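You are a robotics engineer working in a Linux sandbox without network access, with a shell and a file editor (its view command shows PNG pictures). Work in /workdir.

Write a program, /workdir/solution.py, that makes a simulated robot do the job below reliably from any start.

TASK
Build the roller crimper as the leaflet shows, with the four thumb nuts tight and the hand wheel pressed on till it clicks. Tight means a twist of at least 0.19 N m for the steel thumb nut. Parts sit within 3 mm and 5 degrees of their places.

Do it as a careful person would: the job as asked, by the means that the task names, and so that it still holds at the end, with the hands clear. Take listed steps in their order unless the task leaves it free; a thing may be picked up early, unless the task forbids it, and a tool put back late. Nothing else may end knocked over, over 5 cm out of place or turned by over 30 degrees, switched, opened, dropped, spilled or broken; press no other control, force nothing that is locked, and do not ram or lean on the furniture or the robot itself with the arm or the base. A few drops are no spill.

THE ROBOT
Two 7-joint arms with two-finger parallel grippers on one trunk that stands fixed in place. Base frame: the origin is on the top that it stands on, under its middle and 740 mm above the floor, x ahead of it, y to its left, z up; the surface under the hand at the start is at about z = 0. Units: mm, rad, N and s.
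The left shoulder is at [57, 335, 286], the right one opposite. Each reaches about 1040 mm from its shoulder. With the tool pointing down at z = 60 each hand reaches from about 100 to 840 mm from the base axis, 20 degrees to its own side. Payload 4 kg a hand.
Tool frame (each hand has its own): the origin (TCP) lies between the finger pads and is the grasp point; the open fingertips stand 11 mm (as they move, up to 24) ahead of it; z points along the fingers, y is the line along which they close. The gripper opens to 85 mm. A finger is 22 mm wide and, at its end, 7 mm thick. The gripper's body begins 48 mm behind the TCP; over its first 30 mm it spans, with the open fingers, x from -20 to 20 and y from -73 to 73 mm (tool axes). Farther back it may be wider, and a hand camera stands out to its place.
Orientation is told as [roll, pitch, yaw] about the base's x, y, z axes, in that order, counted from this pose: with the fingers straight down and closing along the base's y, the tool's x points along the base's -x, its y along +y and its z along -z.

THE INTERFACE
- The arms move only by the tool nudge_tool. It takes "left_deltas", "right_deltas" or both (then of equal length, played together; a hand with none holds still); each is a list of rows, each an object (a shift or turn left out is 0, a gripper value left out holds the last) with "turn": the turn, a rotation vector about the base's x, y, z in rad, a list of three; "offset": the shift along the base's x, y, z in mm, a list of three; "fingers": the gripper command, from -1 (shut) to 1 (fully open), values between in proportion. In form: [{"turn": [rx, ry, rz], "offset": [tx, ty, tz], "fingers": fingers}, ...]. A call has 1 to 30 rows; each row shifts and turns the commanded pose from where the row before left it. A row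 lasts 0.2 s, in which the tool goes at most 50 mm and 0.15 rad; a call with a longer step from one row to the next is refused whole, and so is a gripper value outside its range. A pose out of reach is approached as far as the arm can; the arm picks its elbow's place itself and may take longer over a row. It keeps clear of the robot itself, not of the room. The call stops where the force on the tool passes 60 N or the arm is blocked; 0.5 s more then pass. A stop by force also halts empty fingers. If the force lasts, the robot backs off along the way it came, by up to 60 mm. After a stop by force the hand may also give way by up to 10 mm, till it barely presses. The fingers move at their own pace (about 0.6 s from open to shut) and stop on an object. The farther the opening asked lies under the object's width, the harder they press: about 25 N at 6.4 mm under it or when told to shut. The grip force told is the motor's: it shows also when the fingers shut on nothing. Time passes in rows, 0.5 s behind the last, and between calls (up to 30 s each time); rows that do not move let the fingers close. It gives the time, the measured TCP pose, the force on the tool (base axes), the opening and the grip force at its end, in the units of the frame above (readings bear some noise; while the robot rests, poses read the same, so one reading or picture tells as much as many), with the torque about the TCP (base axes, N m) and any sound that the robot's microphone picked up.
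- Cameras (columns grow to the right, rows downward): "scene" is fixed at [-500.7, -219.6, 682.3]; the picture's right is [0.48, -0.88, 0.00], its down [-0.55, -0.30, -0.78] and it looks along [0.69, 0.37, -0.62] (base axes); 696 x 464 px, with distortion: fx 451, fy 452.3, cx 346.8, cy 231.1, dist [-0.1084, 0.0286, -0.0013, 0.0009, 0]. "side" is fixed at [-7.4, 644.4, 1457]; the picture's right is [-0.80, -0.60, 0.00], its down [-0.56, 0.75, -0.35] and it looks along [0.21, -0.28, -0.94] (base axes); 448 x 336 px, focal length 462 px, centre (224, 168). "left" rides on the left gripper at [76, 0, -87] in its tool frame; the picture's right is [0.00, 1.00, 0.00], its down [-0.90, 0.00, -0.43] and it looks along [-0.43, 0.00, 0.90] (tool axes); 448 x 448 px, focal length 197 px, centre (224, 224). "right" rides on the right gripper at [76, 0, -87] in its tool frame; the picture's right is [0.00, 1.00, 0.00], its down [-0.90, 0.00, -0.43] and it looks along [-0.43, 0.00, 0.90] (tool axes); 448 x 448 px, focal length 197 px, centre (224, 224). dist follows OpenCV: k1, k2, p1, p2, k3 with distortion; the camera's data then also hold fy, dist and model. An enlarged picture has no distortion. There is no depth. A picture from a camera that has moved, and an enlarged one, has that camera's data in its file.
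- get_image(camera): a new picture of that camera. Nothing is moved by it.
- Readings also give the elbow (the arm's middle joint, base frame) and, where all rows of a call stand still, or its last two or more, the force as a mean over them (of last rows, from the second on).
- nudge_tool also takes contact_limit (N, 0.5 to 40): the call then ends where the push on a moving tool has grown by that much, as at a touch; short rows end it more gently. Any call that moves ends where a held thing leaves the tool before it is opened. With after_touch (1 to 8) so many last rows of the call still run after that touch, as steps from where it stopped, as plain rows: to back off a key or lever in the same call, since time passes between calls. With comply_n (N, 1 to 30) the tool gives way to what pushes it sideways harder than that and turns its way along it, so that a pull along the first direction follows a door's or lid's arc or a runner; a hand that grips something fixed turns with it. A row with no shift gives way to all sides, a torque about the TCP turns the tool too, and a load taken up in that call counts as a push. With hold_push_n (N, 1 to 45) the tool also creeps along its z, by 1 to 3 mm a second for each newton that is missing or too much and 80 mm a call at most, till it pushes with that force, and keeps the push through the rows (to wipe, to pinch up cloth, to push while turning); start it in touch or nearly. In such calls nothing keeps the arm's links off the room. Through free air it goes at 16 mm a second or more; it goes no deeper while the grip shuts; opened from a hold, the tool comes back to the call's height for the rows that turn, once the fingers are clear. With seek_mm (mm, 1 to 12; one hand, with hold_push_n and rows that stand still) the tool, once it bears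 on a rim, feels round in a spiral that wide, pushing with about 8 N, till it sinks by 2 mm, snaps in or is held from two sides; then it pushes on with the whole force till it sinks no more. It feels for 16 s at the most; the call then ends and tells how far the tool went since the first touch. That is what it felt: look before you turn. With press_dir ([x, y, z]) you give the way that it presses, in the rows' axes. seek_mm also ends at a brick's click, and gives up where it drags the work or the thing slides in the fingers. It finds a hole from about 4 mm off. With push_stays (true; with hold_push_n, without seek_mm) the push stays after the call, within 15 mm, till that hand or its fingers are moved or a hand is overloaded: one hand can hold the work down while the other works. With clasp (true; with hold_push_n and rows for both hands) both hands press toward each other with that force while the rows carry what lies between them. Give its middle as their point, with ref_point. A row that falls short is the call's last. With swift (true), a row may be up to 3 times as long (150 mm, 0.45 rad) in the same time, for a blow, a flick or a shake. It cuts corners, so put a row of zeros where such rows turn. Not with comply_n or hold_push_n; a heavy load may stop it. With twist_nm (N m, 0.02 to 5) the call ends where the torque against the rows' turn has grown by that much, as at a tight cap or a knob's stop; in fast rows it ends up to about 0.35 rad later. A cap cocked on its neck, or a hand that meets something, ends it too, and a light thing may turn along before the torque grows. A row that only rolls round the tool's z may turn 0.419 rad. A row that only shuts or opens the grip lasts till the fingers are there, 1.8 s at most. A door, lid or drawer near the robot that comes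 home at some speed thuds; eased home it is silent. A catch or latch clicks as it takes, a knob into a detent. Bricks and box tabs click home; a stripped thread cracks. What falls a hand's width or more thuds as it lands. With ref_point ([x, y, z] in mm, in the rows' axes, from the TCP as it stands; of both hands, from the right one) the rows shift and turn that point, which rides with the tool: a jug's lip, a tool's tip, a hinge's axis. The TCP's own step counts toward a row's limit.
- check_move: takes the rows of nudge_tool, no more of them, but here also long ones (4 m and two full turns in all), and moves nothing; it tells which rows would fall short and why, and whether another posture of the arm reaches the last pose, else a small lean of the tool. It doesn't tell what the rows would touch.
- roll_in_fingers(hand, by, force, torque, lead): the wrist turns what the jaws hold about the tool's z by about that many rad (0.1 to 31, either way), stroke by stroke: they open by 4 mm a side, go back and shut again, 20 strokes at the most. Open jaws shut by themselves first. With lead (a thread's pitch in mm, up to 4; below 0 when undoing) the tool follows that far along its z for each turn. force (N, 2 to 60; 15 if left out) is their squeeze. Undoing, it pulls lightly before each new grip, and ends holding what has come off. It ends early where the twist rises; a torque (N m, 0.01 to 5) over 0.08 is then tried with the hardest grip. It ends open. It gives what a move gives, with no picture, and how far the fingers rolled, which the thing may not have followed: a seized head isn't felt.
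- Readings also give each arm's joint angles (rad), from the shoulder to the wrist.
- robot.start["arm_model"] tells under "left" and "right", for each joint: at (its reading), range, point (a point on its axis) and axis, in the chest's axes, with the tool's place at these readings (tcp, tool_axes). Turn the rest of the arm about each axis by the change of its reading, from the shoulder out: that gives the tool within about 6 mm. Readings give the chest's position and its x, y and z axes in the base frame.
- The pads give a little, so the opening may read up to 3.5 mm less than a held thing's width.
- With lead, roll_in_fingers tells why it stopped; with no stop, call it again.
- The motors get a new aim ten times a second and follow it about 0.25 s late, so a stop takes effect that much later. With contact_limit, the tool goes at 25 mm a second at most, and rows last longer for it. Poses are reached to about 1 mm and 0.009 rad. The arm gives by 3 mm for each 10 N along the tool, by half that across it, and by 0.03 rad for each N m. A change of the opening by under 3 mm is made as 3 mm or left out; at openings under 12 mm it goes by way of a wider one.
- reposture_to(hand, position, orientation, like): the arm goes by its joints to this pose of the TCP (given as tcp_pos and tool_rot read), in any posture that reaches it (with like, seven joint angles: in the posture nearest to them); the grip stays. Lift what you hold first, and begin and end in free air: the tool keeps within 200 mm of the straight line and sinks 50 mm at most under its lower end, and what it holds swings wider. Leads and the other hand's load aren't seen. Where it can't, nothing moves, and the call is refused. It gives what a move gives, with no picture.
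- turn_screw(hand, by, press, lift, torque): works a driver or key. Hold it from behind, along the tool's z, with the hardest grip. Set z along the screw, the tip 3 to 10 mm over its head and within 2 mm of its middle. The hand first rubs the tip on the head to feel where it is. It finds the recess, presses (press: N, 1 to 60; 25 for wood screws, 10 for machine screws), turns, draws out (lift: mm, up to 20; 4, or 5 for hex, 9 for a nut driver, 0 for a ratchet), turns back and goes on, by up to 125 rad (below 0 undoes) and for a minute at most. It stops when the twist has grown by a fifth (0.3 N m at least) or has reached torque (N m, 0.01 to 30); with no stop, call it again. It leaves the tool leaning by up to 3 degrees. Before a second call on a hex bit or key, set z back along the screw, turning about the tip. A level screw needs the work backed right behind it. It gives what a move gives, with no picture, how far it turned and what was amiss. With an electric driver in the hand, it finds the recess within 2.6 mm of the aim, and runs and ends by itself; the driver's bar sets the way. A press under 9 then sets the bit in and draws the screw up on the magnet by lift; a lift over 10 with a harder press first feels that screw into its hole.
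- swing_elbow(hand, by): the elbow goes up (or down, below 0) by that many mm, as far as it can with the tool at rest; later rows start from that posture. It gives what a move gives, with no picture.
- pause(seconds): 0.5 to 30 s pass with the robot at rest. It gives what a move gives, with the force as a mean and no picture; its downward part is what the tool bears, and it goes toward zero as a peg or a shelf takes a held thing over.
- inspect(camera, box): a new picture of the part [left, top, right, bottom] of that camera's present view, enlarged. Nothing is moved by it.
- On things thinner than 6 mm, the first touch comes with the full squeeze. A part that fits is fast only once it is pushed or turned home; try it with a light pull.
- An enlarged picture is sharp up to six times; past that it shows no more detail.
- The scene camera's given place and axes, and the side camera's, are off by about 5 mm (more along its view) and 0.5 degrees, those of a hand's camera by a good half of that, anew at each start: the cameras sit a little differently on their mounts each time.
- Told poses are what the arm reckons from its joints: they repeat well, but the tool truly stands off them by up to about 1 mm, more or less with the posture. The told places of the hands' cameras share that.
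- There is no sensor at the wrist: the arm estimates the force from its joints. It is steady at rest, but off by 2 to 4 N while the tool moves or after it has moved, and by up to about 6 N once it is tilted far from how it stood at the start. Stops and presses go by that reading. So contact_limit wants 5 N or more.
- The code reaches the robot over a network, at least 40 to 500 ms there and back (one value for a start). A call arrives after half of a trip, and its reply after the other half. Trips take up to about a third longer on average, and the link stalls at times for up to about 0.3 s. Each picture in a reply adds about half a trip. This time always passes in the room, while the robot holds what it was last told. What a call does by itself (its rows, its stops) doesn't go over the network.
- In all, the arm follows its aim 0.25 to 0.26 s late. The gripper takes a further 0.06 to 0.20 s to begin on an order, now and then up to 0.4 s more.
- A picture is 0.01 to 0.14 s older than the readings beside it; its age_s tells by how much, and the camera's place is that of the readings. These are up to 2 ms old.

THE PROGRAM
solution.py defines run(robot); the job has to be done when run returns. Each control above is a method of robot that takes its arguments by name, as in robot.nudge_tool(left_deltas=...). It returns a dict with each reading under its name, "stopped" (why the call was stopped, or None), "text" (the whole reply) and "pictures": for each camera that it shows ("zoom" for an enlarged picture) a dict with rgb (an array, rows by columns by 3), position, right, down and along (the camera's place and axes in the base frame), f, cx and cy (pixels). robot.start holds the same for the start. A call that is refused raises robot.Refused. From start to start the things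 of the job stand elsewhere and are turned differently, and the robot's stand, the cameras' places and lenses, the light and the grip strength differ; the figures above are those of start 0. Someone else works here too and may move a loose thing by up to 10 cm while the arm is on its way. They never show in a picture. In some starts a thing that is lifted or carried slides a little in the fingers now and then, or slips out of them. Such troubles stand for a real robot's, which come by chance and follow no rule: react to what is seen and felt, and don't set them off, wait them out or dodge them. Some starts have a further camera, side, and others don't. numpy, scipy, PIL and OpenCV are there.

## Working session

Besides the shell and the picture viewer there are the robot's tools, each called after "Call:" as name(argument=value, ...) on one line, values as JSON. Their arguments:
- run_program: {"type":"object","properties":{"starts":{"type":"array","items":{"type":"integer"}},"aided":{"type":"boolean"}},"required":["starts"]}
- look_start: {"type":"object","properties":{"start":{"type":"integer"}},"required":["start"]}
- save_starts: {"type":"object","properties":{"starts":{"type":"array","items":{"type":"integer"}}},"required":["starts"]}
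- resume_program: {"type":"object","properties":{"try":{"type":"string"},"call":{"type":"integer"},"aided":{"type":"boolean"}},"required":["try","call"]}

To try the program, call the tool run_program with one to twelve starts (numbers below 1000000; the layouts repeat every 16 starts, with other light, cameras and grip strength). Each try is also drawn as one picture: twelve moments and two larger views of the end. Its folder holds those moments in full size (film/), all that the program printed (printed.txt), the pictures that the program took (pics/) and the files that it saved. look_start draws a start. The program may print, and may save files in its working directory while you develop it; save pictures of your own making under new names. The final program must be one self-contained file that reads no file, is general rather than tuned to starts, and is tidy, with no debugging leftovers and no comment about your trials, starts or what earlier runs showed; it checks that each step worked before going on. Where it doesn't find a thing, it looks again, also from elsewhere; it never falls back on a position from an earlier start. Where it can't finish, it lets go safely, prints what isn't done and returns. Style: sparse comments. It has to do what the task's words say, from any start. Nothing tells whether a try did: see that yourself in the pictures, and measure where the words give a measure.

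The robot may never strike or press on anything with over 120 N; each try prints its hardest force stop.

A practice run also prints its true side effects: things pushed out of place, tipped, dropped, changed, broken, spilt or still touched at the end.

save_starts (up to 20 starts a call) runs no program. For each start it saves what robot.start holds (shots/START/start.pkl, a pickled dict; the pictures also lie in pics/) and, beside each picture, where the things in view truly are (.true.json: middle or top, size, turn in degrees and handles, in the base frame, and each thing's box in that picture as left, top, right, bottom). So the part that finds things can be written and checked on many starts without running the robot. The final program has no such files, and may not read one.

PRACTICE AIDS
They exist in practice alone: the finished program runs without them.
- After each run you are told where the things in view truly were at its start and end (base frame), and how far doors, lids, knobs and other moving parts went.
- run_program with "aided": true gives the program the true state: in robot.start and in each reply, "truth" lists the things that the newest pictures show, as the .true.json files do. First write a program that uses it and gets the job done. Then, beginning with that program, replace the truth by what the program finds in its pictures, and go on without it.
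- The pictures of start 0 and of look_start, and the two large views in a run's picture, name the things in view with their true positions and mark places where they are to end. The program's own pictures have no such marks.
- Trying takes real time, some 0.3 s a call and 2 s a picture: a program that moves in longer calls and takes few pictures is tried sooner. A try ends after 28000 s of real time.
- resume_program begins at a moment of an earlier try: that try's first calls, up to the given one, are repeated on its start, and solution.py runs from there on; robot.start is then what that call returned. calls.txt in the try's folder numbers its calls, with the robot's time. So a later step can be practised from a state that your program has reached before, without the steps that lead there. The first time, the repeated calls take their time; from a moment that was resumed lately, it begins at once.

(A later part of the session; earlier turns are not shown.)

View /workdir/tmp/scene0.png

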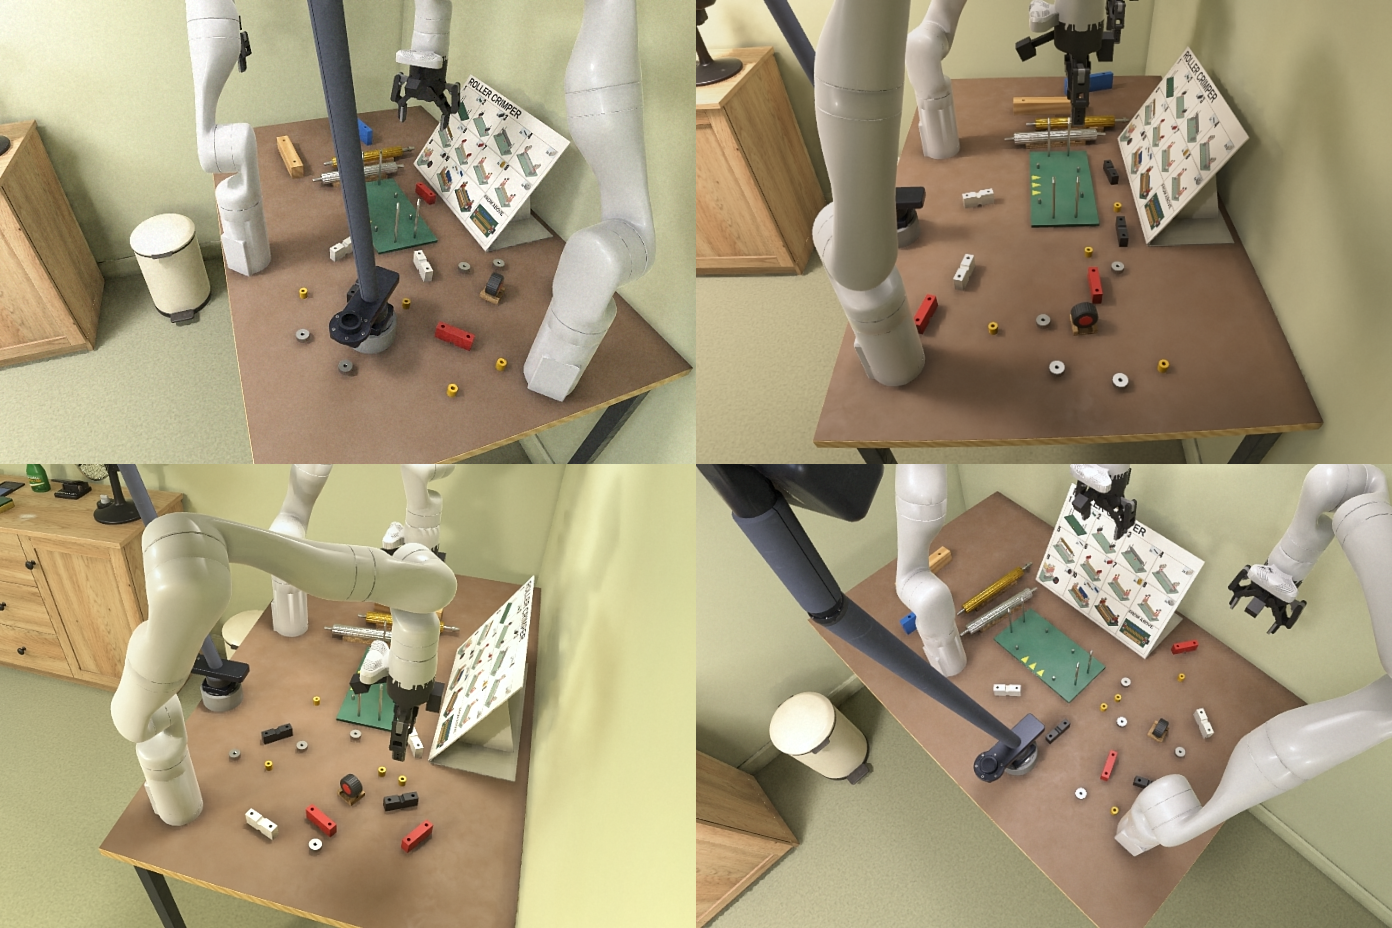

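View /workdir/tmp/side0.png

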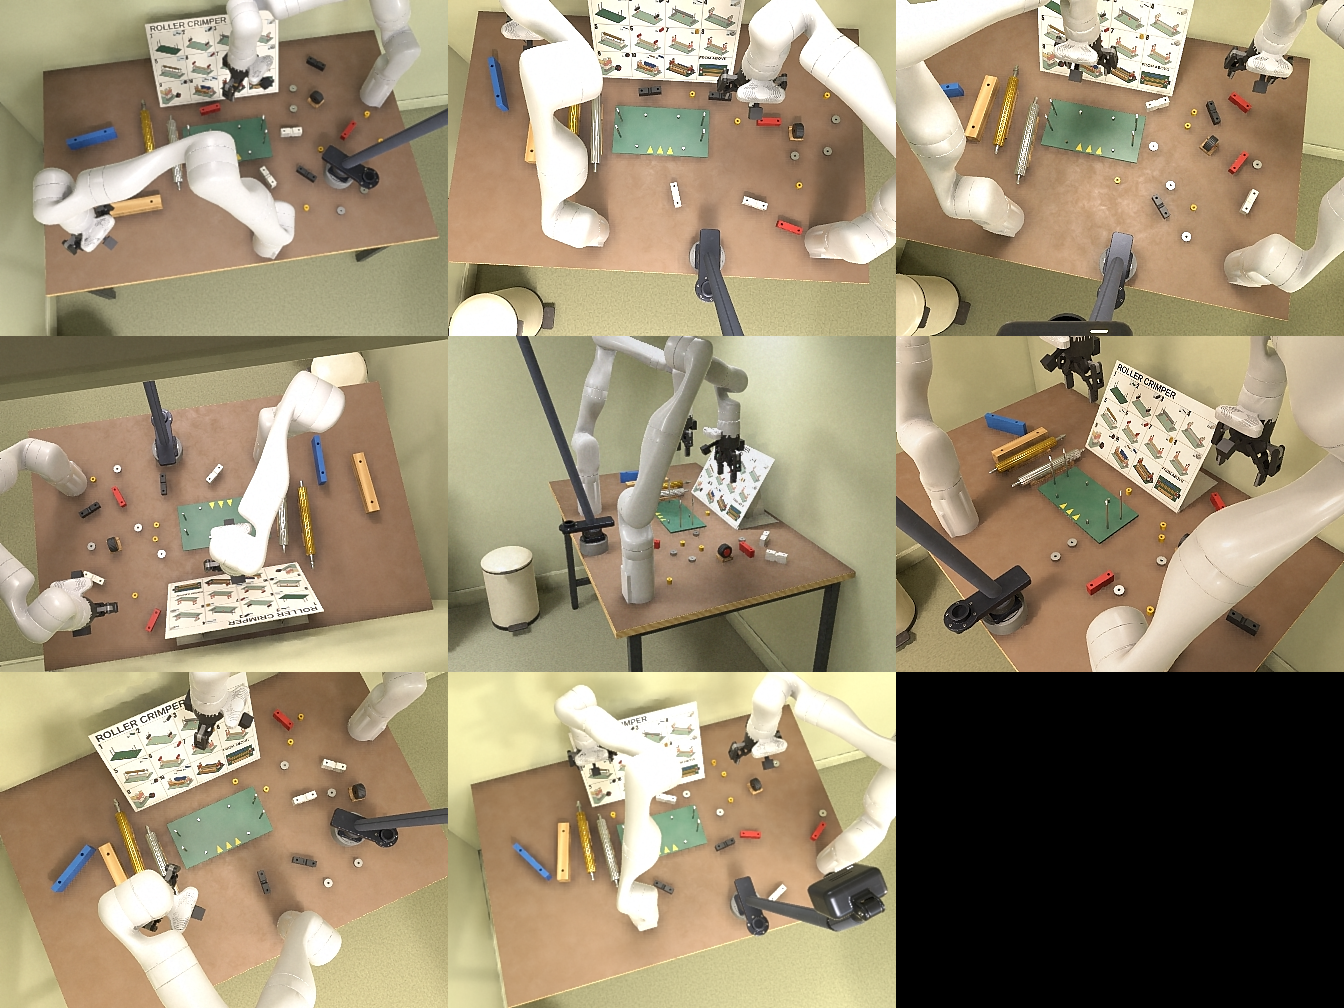

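View /workdir/tmp/side1.png

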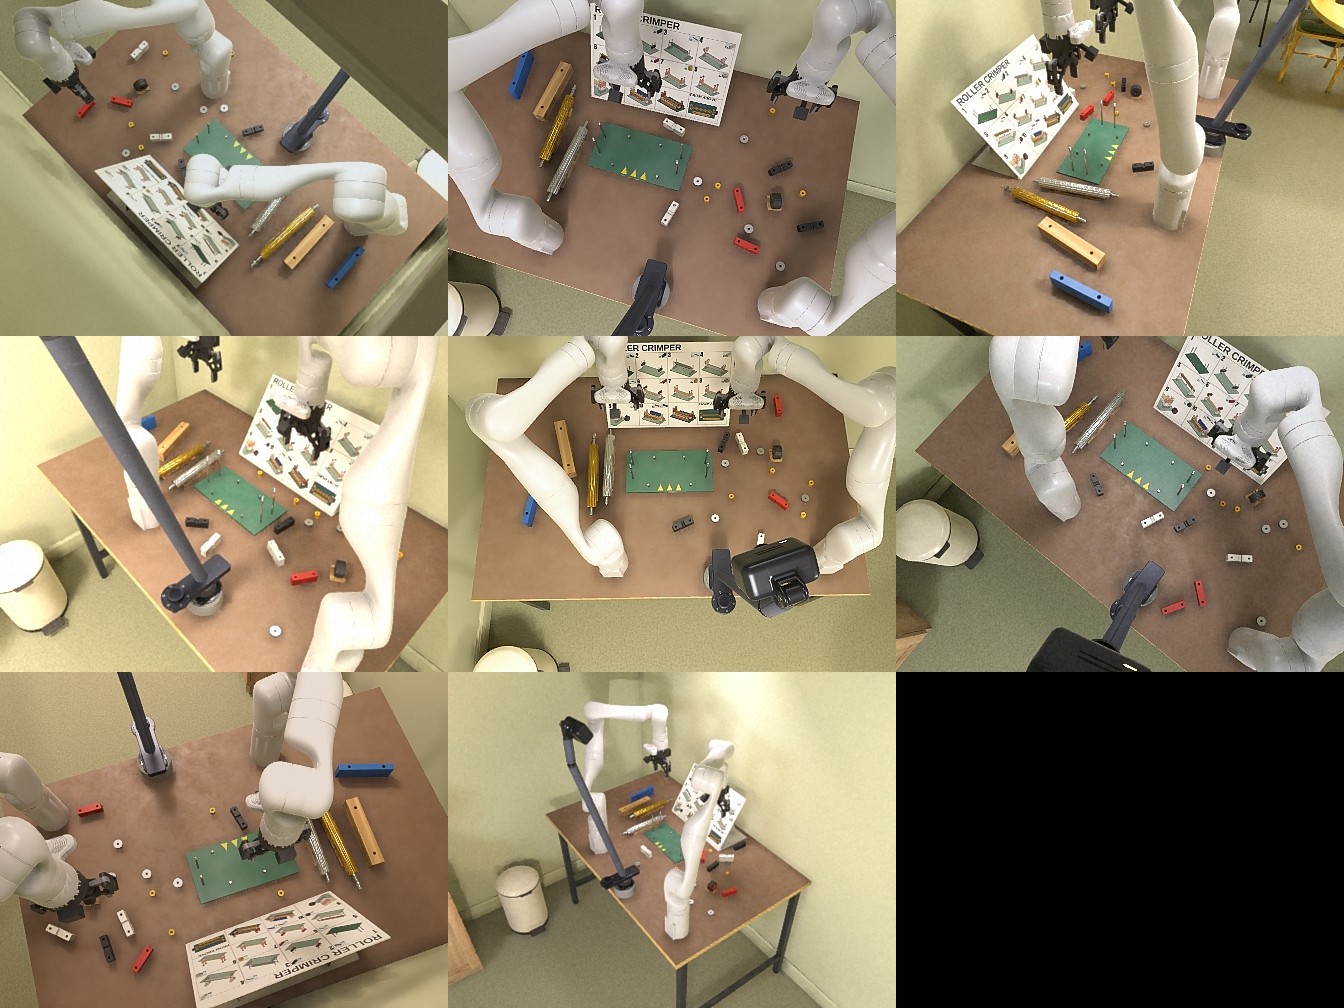

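```bash
cd /workdir; cat > solution.py <<'E'
import numpy as np, cv2, json
from scipy.spatial.transform import Rotation as Ro
R0=np.diag([-1.,1,-1])
def rot(rpy): return Ro.from_euler('xyz',rpy).as_matrix()
def run(robot):
    st=dict(robot.start)
    print(json.dumps(st.get('truth')))
    print([m for m in dir(robot) if not m.startswith('_')])
    def go(h,p,rpy):
        p0=np.array(st[h+'_tcp_pos']); Ra=rot(st[h+'_tool_rot']); rv=Ro.from_matrix(rot(rpy)@Ra.T).as_rotvec()
        d=np.array(p)-p0
        n=int(max(np.linalg.norm(d)/40,np.linalg.norm(rv)/.12))+1
        r=robot.nudge_tool(**{h+'_deltas':[dict(offset=list(d/n),turn=list(rv/n))]*n})
        print(r['text'],list(r['pictures']), [k for k in r])
        st.update(r)
    go('right',[330,-300,330],[0,0,0])
    go('left',[450,130,300],[0,-0.5,0])
    r=robot.get_image(camera='left'); print(r['text'])
    for y in (40,150,260):
        for x in (70,170,270):
            r=robot.inspect(camera='left',box=[x,y,x+112,y+112])
    print(r['text'], {k:(v if k!='rgb' else v.shape) for k,v in r['pictures']['zoom'].items()})
    print(json.dumps(r.get('truth')))
E
```

```text
(no output)
```

Call:
run_program(starts=[1], aided=true)

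```text
start 1: the program ran to its end; ended at 8 s after 12 calls; force stops 0; side effects: none; picture: runs/003_start1/film.png
truly, at the start (base frame, mm): lower bearing block middle [493.0, 192.0, 13.0], turned -171.0 degrees; lower bearing block middle [487.0, -26.0, 13.0], turned -2.0 degrees; plain roller middle [364.0, 346.0, 23.0], turned -86.0 degrees; double bearing block middle [160.0, -135.0, 15.0], turned 165.0 degrees; double bearing block middle [173.0, 96.0, 15.0], turned 105.0 degrees; drive roller middle [432.0, 420.0, 23.0], turned -87.0 degrees; bearing cap middle [95.0, -236.0, 14.0], turned 163.0 degrees; bearing cap middle [412.0, -176.0, 14.0], turned 1.0 degrees; spring bush middle [410.0, -81.0, 8.0], turned 32.0 degrees; spring bush middle [221.0, -267.0, 8.0], turned 122.0 degrees; spring bush middle [491.0, 61.0, 8.0], turned 50.0 degrees; spring bush middle [508.0, -356.0, 8.0], turned 9.0 degrees; feed table middle [349.0, 525.0, 20.0], turned 179.0 degrees; depth stop middle [487.0, 658.0, 26.0], turned 18.0 degrees; steel thumb nut middle [310.0, -255.0, 7.0], turned 159.0 degrees; steel thumb nut middle [432.0, -382.0, 7.0], turned -37.0 degrees
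truly, at the end (base frame, mm): lower bearing block middle [493.0, 192.0, 13.0], turned -171.0 degrees; lower bearing block middle [487.0, -26.0, 13.0], turned -2.0 degrees; plain roller middle [364.0, 346.0, 23.0], turned -86.0 degrees; double bearing block middle [160.0, -135.0, 15.0], turned 165.0 degrees; double bearing block middle [173.0, 96.0, 15.0], turned 105.0 degrees; drive roller middle [432.0, 420.0, 23.0], turned -87.0 degrees; bearing cap middle [95.0, -236.0, 14.0], turned 163.0 degrees; bearing cap middle [412.0, -176.0, 14.0], turned 1.0 degrees; spring bush middle [410.0, -81.0, 8.0], turned 32.0 degrees; spring bush middle [221.0, -267.0, 8.0], turned 122.0 degrees; spring bush middle [491.0, 61.0, 8.0], turned 50.0 degrees; spring bush middle [508.0, -356.0, 8.0], turned 9.0 degrees; feed table middle [349.0, 525.0, 20.0], turned 179.0 degrees; depth stop middle [487.0, 658.0, 26.0], turned 18.0 degrees; steel thumb nut middle [310.0, -255.0, 7.0], turned 159.0 degrees; steel thumb nut middle [432.0, -382.0, 7.0], turned -37.0 degrees
ition': array([340.3, 128.8, 339.1]), 'right': array([-5.e-04,  1.e+00,  5.e-04]), 'down': array([ 5.846e-01, -1.000e-04,  8.113e-01]), 'along': array([ 8.113e-01,  7.000e-04, -5.846e-01]), 'f': 786.3, 'cx': -184.0, 'cy': -144.0, 'age_s': 0.034, 'rgb': (448, 448, 3)}
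[{"name": "lower bearing block", "centre": [493.0, 192.0, 13.0], "size": [18.0, 70.0, 26.0], "yaw": -171.0, "tilt": 0, "foot_top_z": [0.0, 26.0]}, {"name": "lower bearing block", "centre": [487.0, -26.0, 13.0], "size": [18.0, 70.0, 26.0], "yaw": -2.0, "tilt": 0, "foot_top_z": [0.0, 26.0]}, {"name": "plain roller", "centre": [364.0, 346.0, 23.0], "size": [29.0, 29.0, 272.0], "yaw": -86.0, "tilt": 90, "foot_top_z": [9.0, 38.0]}, {"name": "double bearing block", "centre": [160.0, -135.0, 15.0], "size": [18.0, 70.0, 30.0], "yaw": 165.0, "tilt": 0, "foot_top_z": [0.0, 30.0]}, {"name": "double bearing block", "centre": [173.0, 96.0, 15.0], "size": [18.0, 70.0, 30.0], "yaw": 105.0, "tilt": 0, "foot_top_z": [0.0, 30.0]}, {"name": "drive roller", "centre": [432.0, 420.0, 23.0], "size": [29.0, 29.0, 292.0], "yaw": -87.0, "tilt": 90, "foot_top_z": [9.0, 38.0]}, {"name": "bearing cap", "centre": [95.0, -236.0, 14.0], "size": [18.0, 70.0, 28.0], "yaw": 163.0, "tilt": 0, "foot_top_z": [0.0, 28.0]}, {"name": "bearing cap", "centre": [412.0, -176.0, 14.0], "size": [18.0, 70.0, 28.0], "yaw": 1.0, "tilt": 0, "foot_top_z": [0.0, 28.0]}, {"name": "spring bush", "centre": [410.0, -81.0, 8.0], "size": [16.0, 16.0, 16.0], "yaw": 32.0, "tilt": 0, "foot_top_z": [0.0, 16.0]}, {"name": "spring bush", "centre": [221.0, -267.0, 8.0], "size": [16.0, 16.0, 16.0], "yaw": 122.0, "tilt": 0, "foot_top_z": [0.0, 16.0]}, {"name": "spring bush", "centre": [491.0, 61.0, 8.0], "size": [16.0, 16.0, 16.0], "yaw": 50.0, "tilt": 0, "foot_top_z": [0.0, 16.0]}, {"name": "spring bush", "centre": [508.0, -356.0, 8.0], "size": [16.0, 16.0, 16.0], "yaw": 9.0, "tilt": 0, "foot_top_z": [0.0, 16.0]}, {"name": "feed table", "centre": [349.0, 525.0, 20.0], "size": [200.0, 36.0, 40.0], "yaw": 179.0, "tilt": 0, "foot_top_z": [0.0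, 40.0]}, {"name": "depth stop", "centre": [487.0, 658.0, 26.0], "size": [160.0, 18.0, 52.0], "yaw": 18.0, "tilt": 0, "foot_top_z": [0.0, 52.0]}, {"name": "steel thumb nut", "centre": [310.0, -255.0, 7.0], "size": [25.0, 25.0, 14.0], "yaw": 159.0, "tilt": 0, "foot_top_z": [0.0, 14.0]}, {"name": "steel thumb nut", "centre": [432.0, -382.0, 7.0], "size": [25.0, 25.0, 14.0], "yaw": -37.0, "tilt": 0, "foot_top_z": [0.0, 14.0]}]
```

```bash
cd /workdir; ls -R runs/003_start1; cat runs/003_start1/calls.txt; cut -c1-1500 runs/003_start1/printed.txt | sed -n 2,60p
```

```text
runs/003_start1:
calls.txt
film
film.png
pics
printed.txt
solution.py

runs/003_start1/film:
00_0s.png
01_0s.png
02_0s.png
03_6s.png
04_6s.png
05_6s.png
06_6s.png
07_6s.png
08_6s.png
09_8s.png
10_8s.png
11_8s.png

runs/003_start1/pics:
000_left.json
000_left.png
000_right.json
000_right.png
000_scene.json
000_scene.png
000_side.json
000_side.png
004_left.json
004_left.png
005_zoom.json
005_zoom.png
006_zoom.json
006_zoom.png
007_zoom.json
007_zoom.png
008_zoom.json
008_zoom.png
009_zoom.json
009_zoom.png
010_zoom.json
010_zoom.png
011_zoom.json
011_zoom.png
012_zoom.json
012_zoom.png
013_zoom.json
013_zoom.png
1 2.8 s nudge_tool
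2 5.8 s nudge_tool
3 6.0 s get_image
4 6.2 s inspect
5 6.4 s inspect
6 6.6 s inspect
7 6.8 s inspect
8 7.0 s inspect
9 7.3 s inspect
10 7.5 s inspect
11 7.7 s inspect
12 7.8 s inspect
['Refused', 'start']
time_s: 2.8
left_tcp_pos: [511.7, 438.7, 269.5]
left_tool_rot: [0.0, 0.0, -0.002]
left_wrist_force: [0.0, -0.2, 0.1]
left_ft_torque: [0.01, 0.02, -0.01]
left_grip_width: 85.1
left_grip_force: 0.1
left_joint angles: [0.302, 0.482, 0.846, 1.494, -0.367, 1.33, -2.564]
left_elbow: [253.0, 277.9, 655.9]
right_tcp_pos: [331.0, -299.6, 330.2]
right_tool_rot: [0.0, -0.002, 0.0]
right_wrist_force: [-0.7, -1.5, 0.8]
right_ft_torque: [0.28, 0.04, -0.17]
right_grip_width: 85.1
right_grip_force: 0.1
right_joint angles: [0.178, -0.086, 0.065, 1.866, 0.007, 1.36, 3.026]
right_elbow: [26.0, -342.0, 705.0]
right joints allow a turn about the tool's z of: [6.109, 0.0]
chest position: [-0.2, 0.1, 285.8]
chest axes: [[1.0, 0.0, 0.0], [0.0, 1.0, 0.0], [0.0, 0.0, 1.0]] [] ['stopped', 'text', 'time_s', 'left_tcp_pos', 'left_tool_rot', 'left_wrist_force', 'left_ft_torque', 'left_grip_width', 'left_grip_force', 'left_joint angles', 'left_elbow', 'right_tcp_pos', 'right_tool_rot', 'right_wrist_force', 'right_ft_torque', 'right_grip_width', 'right_grip_force', 'right_joint angles', 'right_elbow', "right joints allow a turn about the tool's z of", 'chest position', 'chest axes', 'truth', 'pictures']
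time_s: 5.8
left_tcp_pos: [449.6, 129.4, 300.6]
left_tool_rot: [0.002, -0.503, 0.002]
left_wrist_force: [-1.8, 0.9, -0.2]
left_ft_torque: [0.02, -0.04, 0.03]
left_grip_width: 85.1
left_grip_force: 0.1
left_joint angles: [1.925, 0.55, 1.824, 1.97, -0.585, 0.859, -3.056]
left_elbow: [-6.0, 114.1, 640.9]
right_tcp_pos: [330.8, -299.8, 330.1]
right_tool_rot: [0.0, -0.002, 0.0]
right_wrist_force: [-0.7, -1.5, 0.8]
right_ft_torque: [0.27, 0.02, -0.19]
right_grip_width: 85.1
right_grip_force: 0.0
right_joint angles: [0.178, -0.086, 0.065, 1.866, 0.005, 1.36, 3.026]
right_elbow: [26.0, -342.0, 705.0]
left joints allow a turn about the tool's z of: [6.283, -0.524]
chest position: [-0.2, 0.1, 285.8]
chest axes: [[1.0, 0.0, 0.0], [0.0, 1.0, 0.0], [0.0, 0.0, 1.0]] [] ['stopped', 'text', 'time_s', 'left_tcp_pos', 'left_tool_rot', 'left_wrist_force', 'left_ft_torque', 'left_grip_width', 'left_grip_force', 'left_joint angles', 'left_elbow', 'right_tcp_pos', 'right_tool_rot', 'right_wrist_force', 'right_ft_torque', 'right_grip_width', 'right_grip_force', 'right_joint angles', 'right_elbow', "left joints allow a turn about the tool's z of", 'chest position', 'chest axes', 'truth', 'pictures']
taken
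4.00 times; it has an f, cx and cy of its own {'position': array([340.3, 128.8, 339.1]), 'right': array([-5.e-04,  1.e+00,  5.e-04]), 'down': array([ 5.846e-01, -1.000e-04,  8.113e-01]), 'along': array([ 8.113e-01,  7.000e-04, -5.846e-01]), 'f': 786.3, 'cx': -184.0, 'cy': -144.0, 'age_s': 0.034, 'rgb': (448, 448, 3)}
[{"name": "lower bearing block", "centre": [493.0, 192.0, 13.0], "size": [18.0, 70.0, 26.0], "yaw": -171.0, "tilt": 0, "foot_top_z": [0.0, 26.0]}, {"name": "lower bearing block", "centre": [487.0, -26.0, 13.0], "size": [18.0, 70.0, 26.0], "yaw": -2.0, "tilt": 0, "foot_top_z": [0.0, 26.0]}, {"name": "plain roller", "centre": [364.0, 346.0, 23.0], "size": [29.0, 29.0, 272.0], "yaw": -86.0, "tilt": 90, "foot_top_z": [9.0, 38.0]}, {"name": "double bearing block", "centre": [160.0, -135.0, 15.0], "size": [18.0, 70.0, 30.0], "yaw": 165.0, "tilt": 0, "foot_top_z": [0.0, 30.0]}, {"name": "double bearing block", "centre": [173.0, 96.0, 15.0], "size": [18.0, 70.0, 30.0], "yaw": 105.0, "tilt": 0, "foot_top_z": [0.0, 30.0]}, {"name": "drive roller", "centre": [432.0, 420.0, 23.0], "size": [29.0, 29.0, 292.0], "yaw": -87.0, "tilt": 90, "foot_top_z": [9.0, 38.0]}, {"name": "bearing cap", "centre": [95.0, -236.0, 14.0], "size": [18.0, 70.0, 28.0], "yaw": 163.0, "tilt": 0, "foot_top_z": [0.0, 28.0]}, {"name": "bearing cap", "centre": [412.0, -176.0, 14.0], "size": [18.0, 70.0, 28.0], "yaw": 1.0, "tilt": 0, "foot_top_z": [0.0, 28.0]}, {"name": "spring bush", "centre": [410.0, -81.0, 8.0], "size": [16.0, 16.0, 16.0], "yaw": 32.0, "tilt": 0, "foot_top_z": [0.0, 16.0]}, {"name": "spring bush", "centre": [221.0, -267.0, 8.0], "size": [16.0, 16.0, 16.0], "yaw": 122.0, "tilt": 0, "foot_top_z": [0.0, 16.0]}, {"name": "spring bush", "centre": [491.0, 61.0, 8.0], "size": [16.0, 16.0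, 16.0], "yaw": 50.
```

View /workdir/runs/003_start1/film.png

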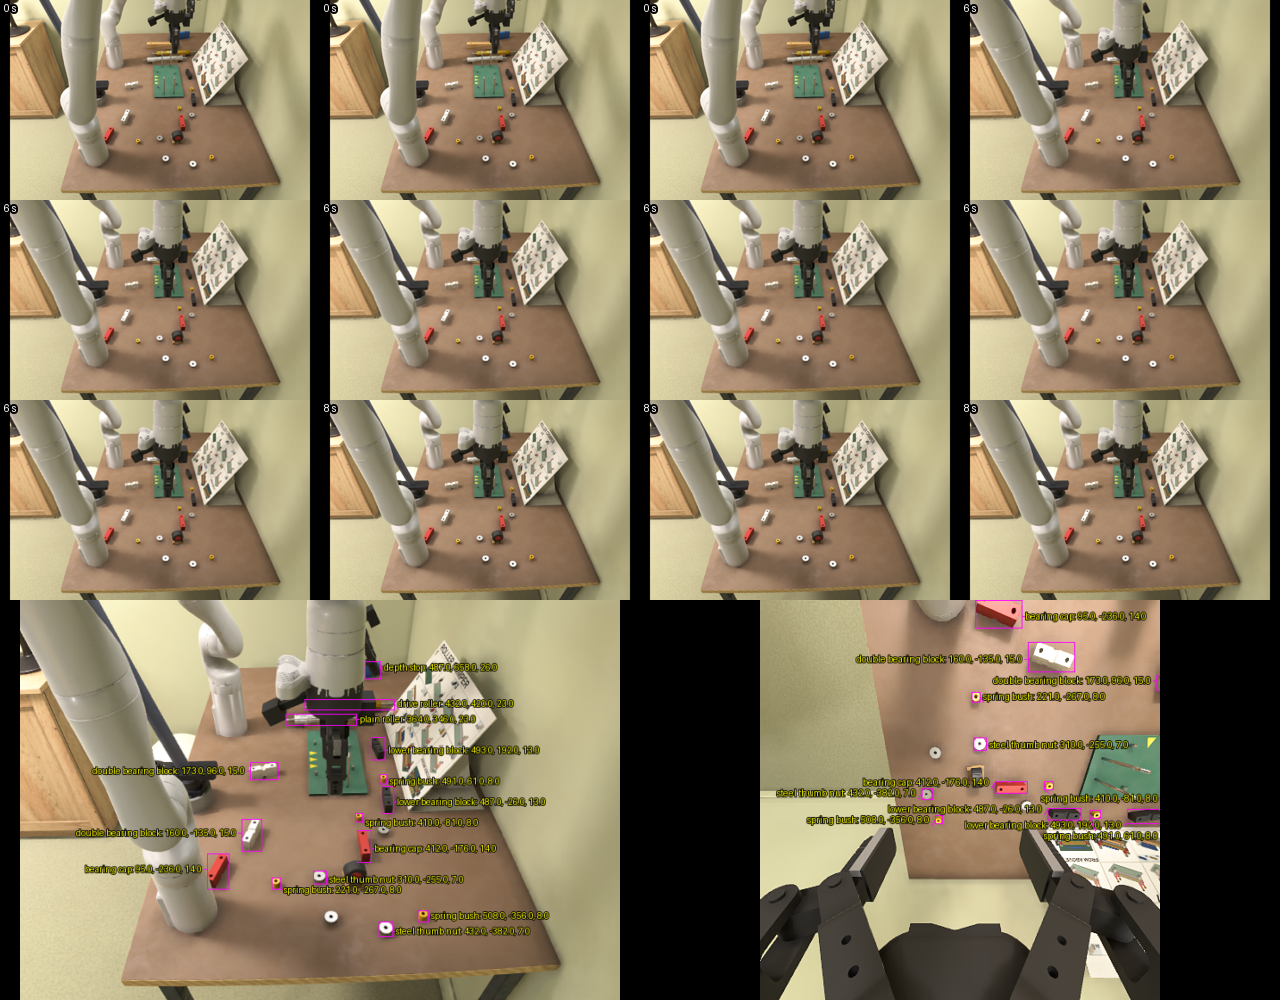

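```bash
cd /workdir; python3 -c "
import cv2,numpy as np
d='runs/003_start1/pics/'
ims=[cv2.imread(d+f'{i:03d}_zoom.png') for i in range(5,14)]
m=np.vstack([np.hstack(ims[i:i+3]) for i in (0,3,6)])
cv2.imwrite('tmp/a.png',m[::-1,::-1])
"
```

```text
(no output)
```

View /workdir/tmp/a.png

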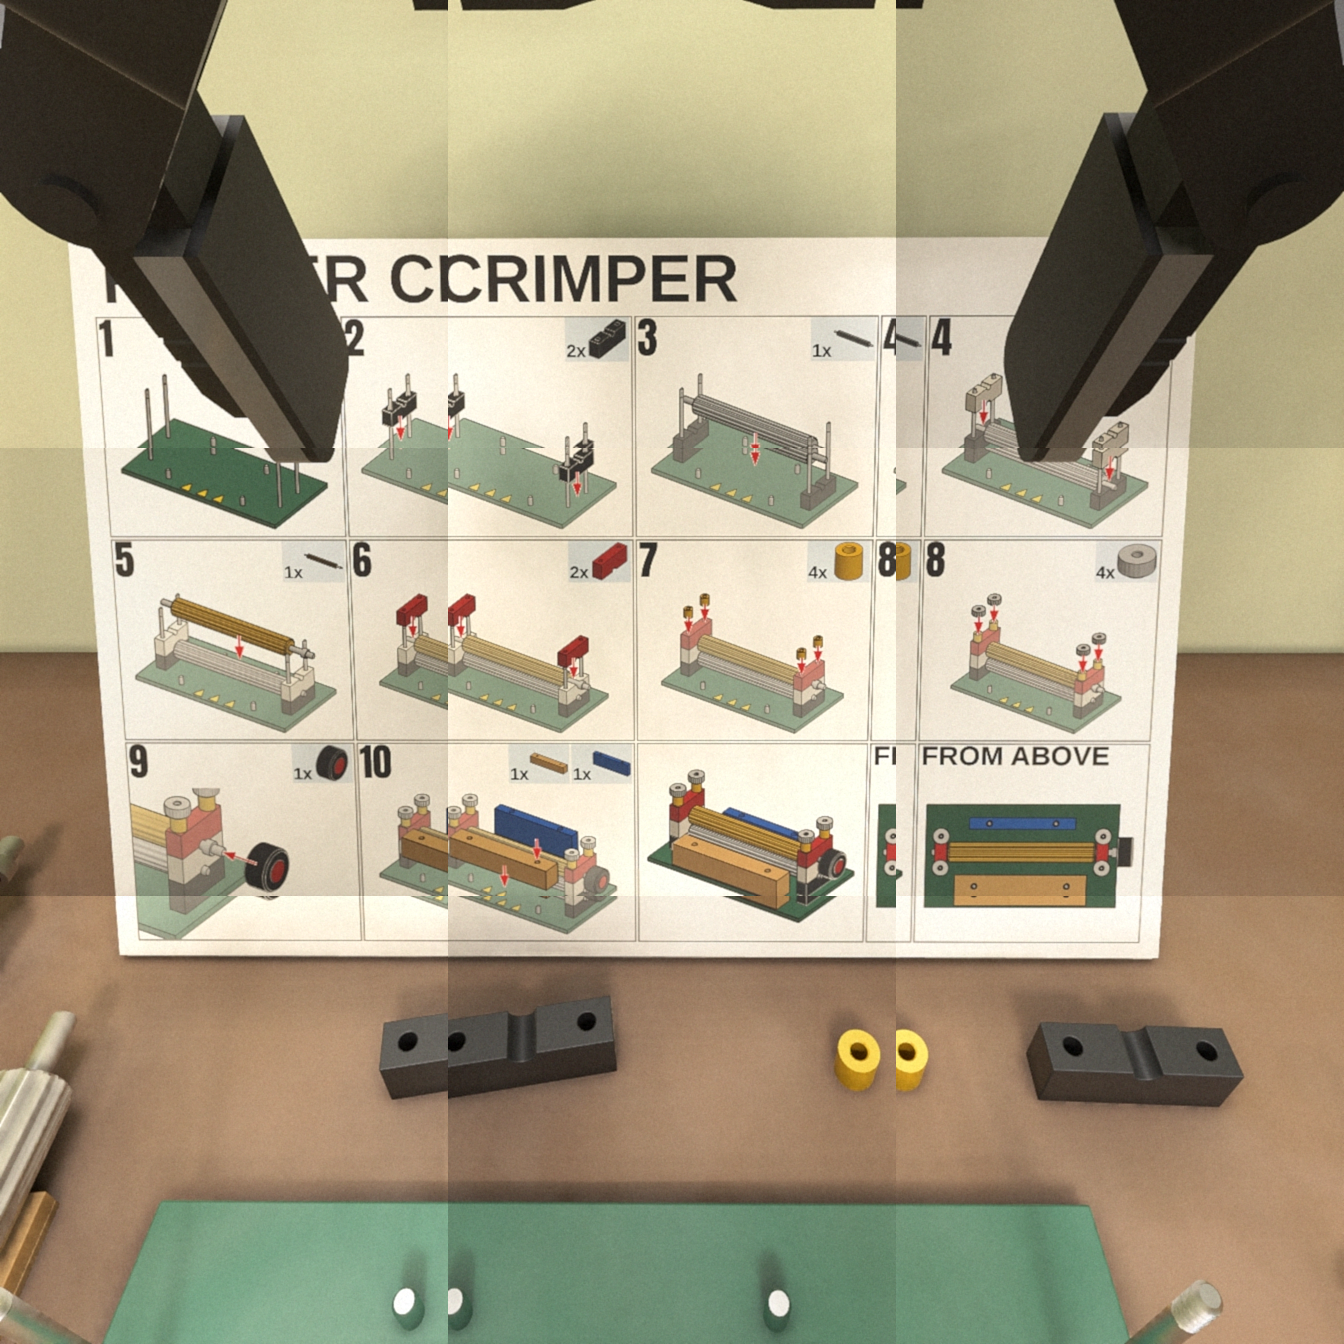

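```bash
cd /workdir; cat > solution.py <<'E'
import numpy as np, cv2, json, pickle
from scipy.spatial.transform import Rotation as Ro
R0=np.diag([-1.,1,-1])
def rot(rpy): return Ro.from_euler('xyz',rpy).as_matrix()
def run(robot):
    st=dict(robot.start)
    def go(h,p,rpy):
        p0=np.array(st[h+'_tcp_pos']); Ra=rot(st[h+'_tool_rot']); rv=Ro.from_matrix(rot(rpy)@Ra.T).as_rotvec()
        d=np.array(p)-p0
        n=int(max(np.linalg.norm(d)/40,np.linalg.norm(rv)/.12))+1
        r=robot.nudge_tool(**{h+'_deltas':[dict(offset=list(d/n),turn=list(rv/n))]*n})
        print(h,r['stopped'],r[h+'_tcp_pos'],r[h+'_tool_rot'],r[h+'_joint angles'],r[h+'_wrist_force'])
        st.update(r)
    def z(h,P,half):
        c=st['cam']=robot.get_image(camera=h)['pictures'][h]
        for p in P:
            d=np.array(p)-c['position']; w=d@c['along']
            u=c['cx']+c['f']*(d@c['right'])/w; v=c['cy']+c['f']*(d@c['down'])/w
            s=max(37,half*c['f']/w)
            box=[int(max(0,u-s)),int(max(0,v-s)),int(min(448,u+s)),int(min(448,v+s))]
            r=robot.inspect(camera=h,box=box); print(box,r['text'],r['pictures']['zoom']['rgb'].shape)
    go('right',[330,-300,330],[0,0,0])
    go('left',[500,110,230],[0,-0.7,0])
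    z('left',[(575,225,50),(575,125,50),(575,25,50),(575,-60,50),(635,225,140),(635,125,140)],55)
    go('left',[370,110,200],[0,0,0])
    z('left',[(370,230,40),(370,110,10),(370,-10,40)],70)
    go('left',[400,380,130],[0,0,0])
    z('left',[(240,350,23),(364,346,23),(490,346,23),(300,425,23),(560,415,23)],45)
    go('left',[400,560,150],[0,0,0])
    z('left',[(349,525,40),(487,658,40)],110)
    go('right',[360,-270,120],[0,0,0])
    z('right',[(370,-262,30),(310,-255,7),(221,-267,8),(412,-176,14)],40)
    go('right',[360,-330,110],[0.6,0,0])
    z('right',[(370,-262,30)],40)
    go('right',[360,-200,150],[0,0,0])
    go('right',[360,-190,110],[-0.6,0,0])
    z('right',[(370,-262,30)],40)
    go('right',[260,-250,120],[0,0,0])
    go('right',[280,-260,80],[0,-0.5,0])
    z('right',[(370,-262,30)],40)
    go('right',[260,-140,150],[0,0,0])
    z('right',[(160,-135,15),(95,-236,14)],45)
E
```

```text
(no output)
```

Call:
run_program(starts=[1])

```text
start 1: the program ran to its end; ended at 31 s after 46 calls; force stops 0; side effects: none; picture: runs/004_start1/film.png
truly, at the start (base frame, mm): lower bearing block middle [493.0, 192.0, 13.0], turned -171.0 degrees; lower bearing block middle [487.0, -26.0, 13.0], turned -2.0 degrees; plain roller middle [364.0, 346.0, 23.0], turned -86.0 degrees; double bearing block middle [160.0, -135.0, 15.0], turned 165.0 degrees; double bearing block middle [173.0, 96.0, 15.0], turned 105.0 degrees; drive roller middle [432.0, 420.0, 23.0], turned -87.0 degrees; bearing cap middle [95.0, -236.0, 14.0], turned 163.0 degrees; bearing cap middle [412.0, -176.0, 14.0], turned 1.0 degrees; spring bush middle [410.0, -81.0, 8.0], turned 32.0 degrees; spring bush middle [221.0, -267.0, 8.0], turned 122.0 degrees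; spring bush middle [491.0, 61.0, 8.0], turned 50.0 degrees; spring bush middle [508.0, -356.0, 8.0], turned 9.0 degrees; feed table middle [349.0, 525.0, 20.0], turned 179.0 degrees; depth stop middle [487.0, 658.0, 26.0], turned 18.0 degrees; steel thumb nut middle [310.0, -255.0, 7.0], turned 159.0 degrees; steel thumb nut middle [432.0, -382.0, 7.0], turned -37.0 degrees
truly, at the end (base frame, mm): lower bearing block middle [493.0, 192.0, 13.0], turned -171.0 degrees; lower bearing block middle [487.0, -26.0, 13.0], turned -2.0 degrees; plain roller middle [364.0, 346.0, 23.0], turned -86.0 degrees; double bearing block middle [160.0, -135.0, 15.0], turned 165.0 degrees; double bearing block middle [173.0, 96.0, 15.0], turned 105.0 degrees; drive roller middle [432.0, 420.0, 23.0], turned -87.0 degrees; bearing cap middle [95.0, -236.0, 14.0], turned 163.0 degrees; bearing cap middle [412.0, -176.0, 14.0], turned 1.0 degrees; spring bush middle [410.0, -81.0, 8.0], turned 32.0 degrees; spring bush middle [221.0, -267.0, 8.0], turned 122.0 degrees; spring bush middle [491.0, 61.0, 8.0], turned 50.0 degrees; spring bush middle [508.0, -356.0, 8.0], turned 9.0 degrees; feed table middle [349.0, 525.0, 20.0], turned 179.0 degrees; depth stop middle [487.0, 658.0, 26.0], turned 18.0 degrees; steel thumb nut middle [310.0, -255.0, 7.0], turned 159.0 degrees; steel thumb nut middle [432.0, -382.0, 7.0], turned -37.0 degrees
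ts own (448, 448, 3)
[78, 141, 186, 248] 4.15 times; it has an f, cx and cy of its own (448, 448, 3)
left None [399.9, 380.0, 129.8] [-0.004, 0.007, 0.0] [0.728, 0.642, 1.295, 2.126, -0.766, 0.983, -2.142] [1.0, 1.8, 0.9]
[119, 0, 246, 64] 3.53 times; it has an f, cx and cy of its own (448, 448, 3)
[144, 131, 236, 223] 4.87 times; it has an f, cx and cy of its own (448, 448, 3)
[160, 241, 234, 315] 6.05 times; it has an f, cx and cy of its own (448, 448, 3)
[225, 46, 332, 154] 4.15 times; it has an f, cx and cy of its own (448, 448, 3)
[212, 280, 286, 354] 6.05 times; it has an f, cx and cy of its own (448, 448, 3)
left None [400.5, 560.1, 149.5] [0.004, -0.004, -0.002] [0.171, 0.675, 1.192, 1.897, -0.721, 1.079, -1.82] [0.6, 0.8, 0.6]
[72, 44, 302, 275] 1.94 times; it has an f, cx and cy of its own (448, 448, 3)
[214, 186, 389, 361] 2.56 times; it has an f, cx and cy of its own (448, 448, 3)
right None [358.9, -270.0, 119.3] [-0.002, 0.005, 0.0] [0.204, 0.307, 0.012, 2.227, -0.007, 0.613, 2.955] [-0.3, -0.4, 0.8]
[192, 187, 271, 266] 5.67 times; it has an f, cx and cy of its own (448, 448, 3)
[198, 121, 280, 202] 5.46 times; it has an f, cx and cy of its own (448, 448, 3)
[177, 0, 279, 95] 4.39 times; it has an f, cx and cy of its own (448, 448, 3)
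[267, 216, 341, 290] 6.05 times; it has an f, cx and cy of its own (448, 448, 3)
right None [360.5, -330.5, 111.3] [0.6, -0.002, 0.0] [-1.286, 0.932, -1.194, 2.142, 0.386, 0.752, 3.061] [-0.3, -1.0, 1.4]
[196, 181, 270, 256] 5.97 times; it has an f, cx and cy of its own (448, 448, 3)
right None [359.9, -199.2, 150.6] [0.002, 0.002, -0.002] [-0.351, 0.469, -1.014, 2.096, 0.531, 0.857, 2.162] [-0.3, -2.2, 1.0]
right None [360.1, -190.7, 109.6] [-0.6, -0.005, -0.002] [0.372, 0.764, -0.665, 1.868, 0.77, 1.346, 1.672] [0.2, -0.1, 1.5]
[174, 182, 248, 256] 6.05 times; it has an f, cx and cy of its own (448, 448, 3)
right None [259.0, -249.7, 119.6] [-0.005, 0.0, 0.005] [-0.518, 0.314, -1.084, 2.457, 0.515, 0.599, 2.164] [1.0, -0.1, 0.6]
right None [263.6, -251.0, 112.4] [-0.003, -0.087, 0.005] [-0.435, 0.264, -0.997, 2.529, 0.627, 0.469, 2.046] [-1.3, -0.5, 0.4]
[178, 254, 252, 328] 6.05 times; it has an f, cx and cy of its own (448, 448, 3)
right None [259.6, -140.1, 151.0] [-0.003, 0.002, 0.0] [-0.108, 0.358, -1.073, 2.239, 0.45, 0.784, 1.871] [0.5, -2.5, 1.2]
[183, 58, 276, 150] 4.82 times; it has an f, cx and cy of its own (448, 448, 3)
[56, 0, 163, 68] 4.19 times; it has an f, cx and cy of its own (448, 448, 3)
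```

```bash
cd /workdir; cat > tmp/m.py <<'E'
import cv2,numpy as np,sys,glob
# usage: m.py out cols size files...
out,cols,size=sys.argv[1],int(sys.argv[2]),int(sys.argv[3])
ims=[]
for f in sys.argv[4:]:
    im=cv2.imread(f); s=size/max(im.shape[:2]); im=cv2.resize(im,None,fx=s,fy=s,interpolation=cv2.INTER_AREA if s<1 else cv2.INTER_CUBIC)
    c=np.zeros((size,size,3),np.uint8); c[:im.shape[0],:im.shape[1]]=im[:size,:size]
    cv2.putText(c,f.split('/')[-1][:-4],(4,14),0,.45,(255,0,255),1); ims.append(c)
while len(ims)%cols: ims.append(ims[0]*0)
cv2.imwrite(out,np.vstack([np.hstack(ims[i:i+cols]) for i in range(0,len(ims),cols)]))
E
cd runs/004_start1/pics; ls *zoom.png | tr '\n' ' '; Z=($(ls *zoom.png)); python3 /workdir/tmp/m.py /workdir/tmp/a.png 3 448 ${Z[@]:0:9}; python3 /workdir/tmp/m.py /workdir/tmp/b.png 3 448 ${Z[@]:9:7};  python3 /workdir/tmp/m.py /workdir/tmp/c.png 3 448 ${Z[@]:16:9}
```

```text
005_zoom.png 006_zoom.png 007_zoom.png 008_zoom.png 009_zoom.png 010_zoom.png 013_zoom.png 014_zoom.png 015_zoom.png 019_zoom.png 020_zoom.png 021_zoom.png 022_zoom.png 023_zoom.png 026_zoom.png 027_zoom.png 031_zoom.png 032_zoom.png 033_zoom.png 034_zoom.png 037_zoom.png 042_zoom.png 047_zoom.png 050_zoom.png 051_zoom.png 
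```

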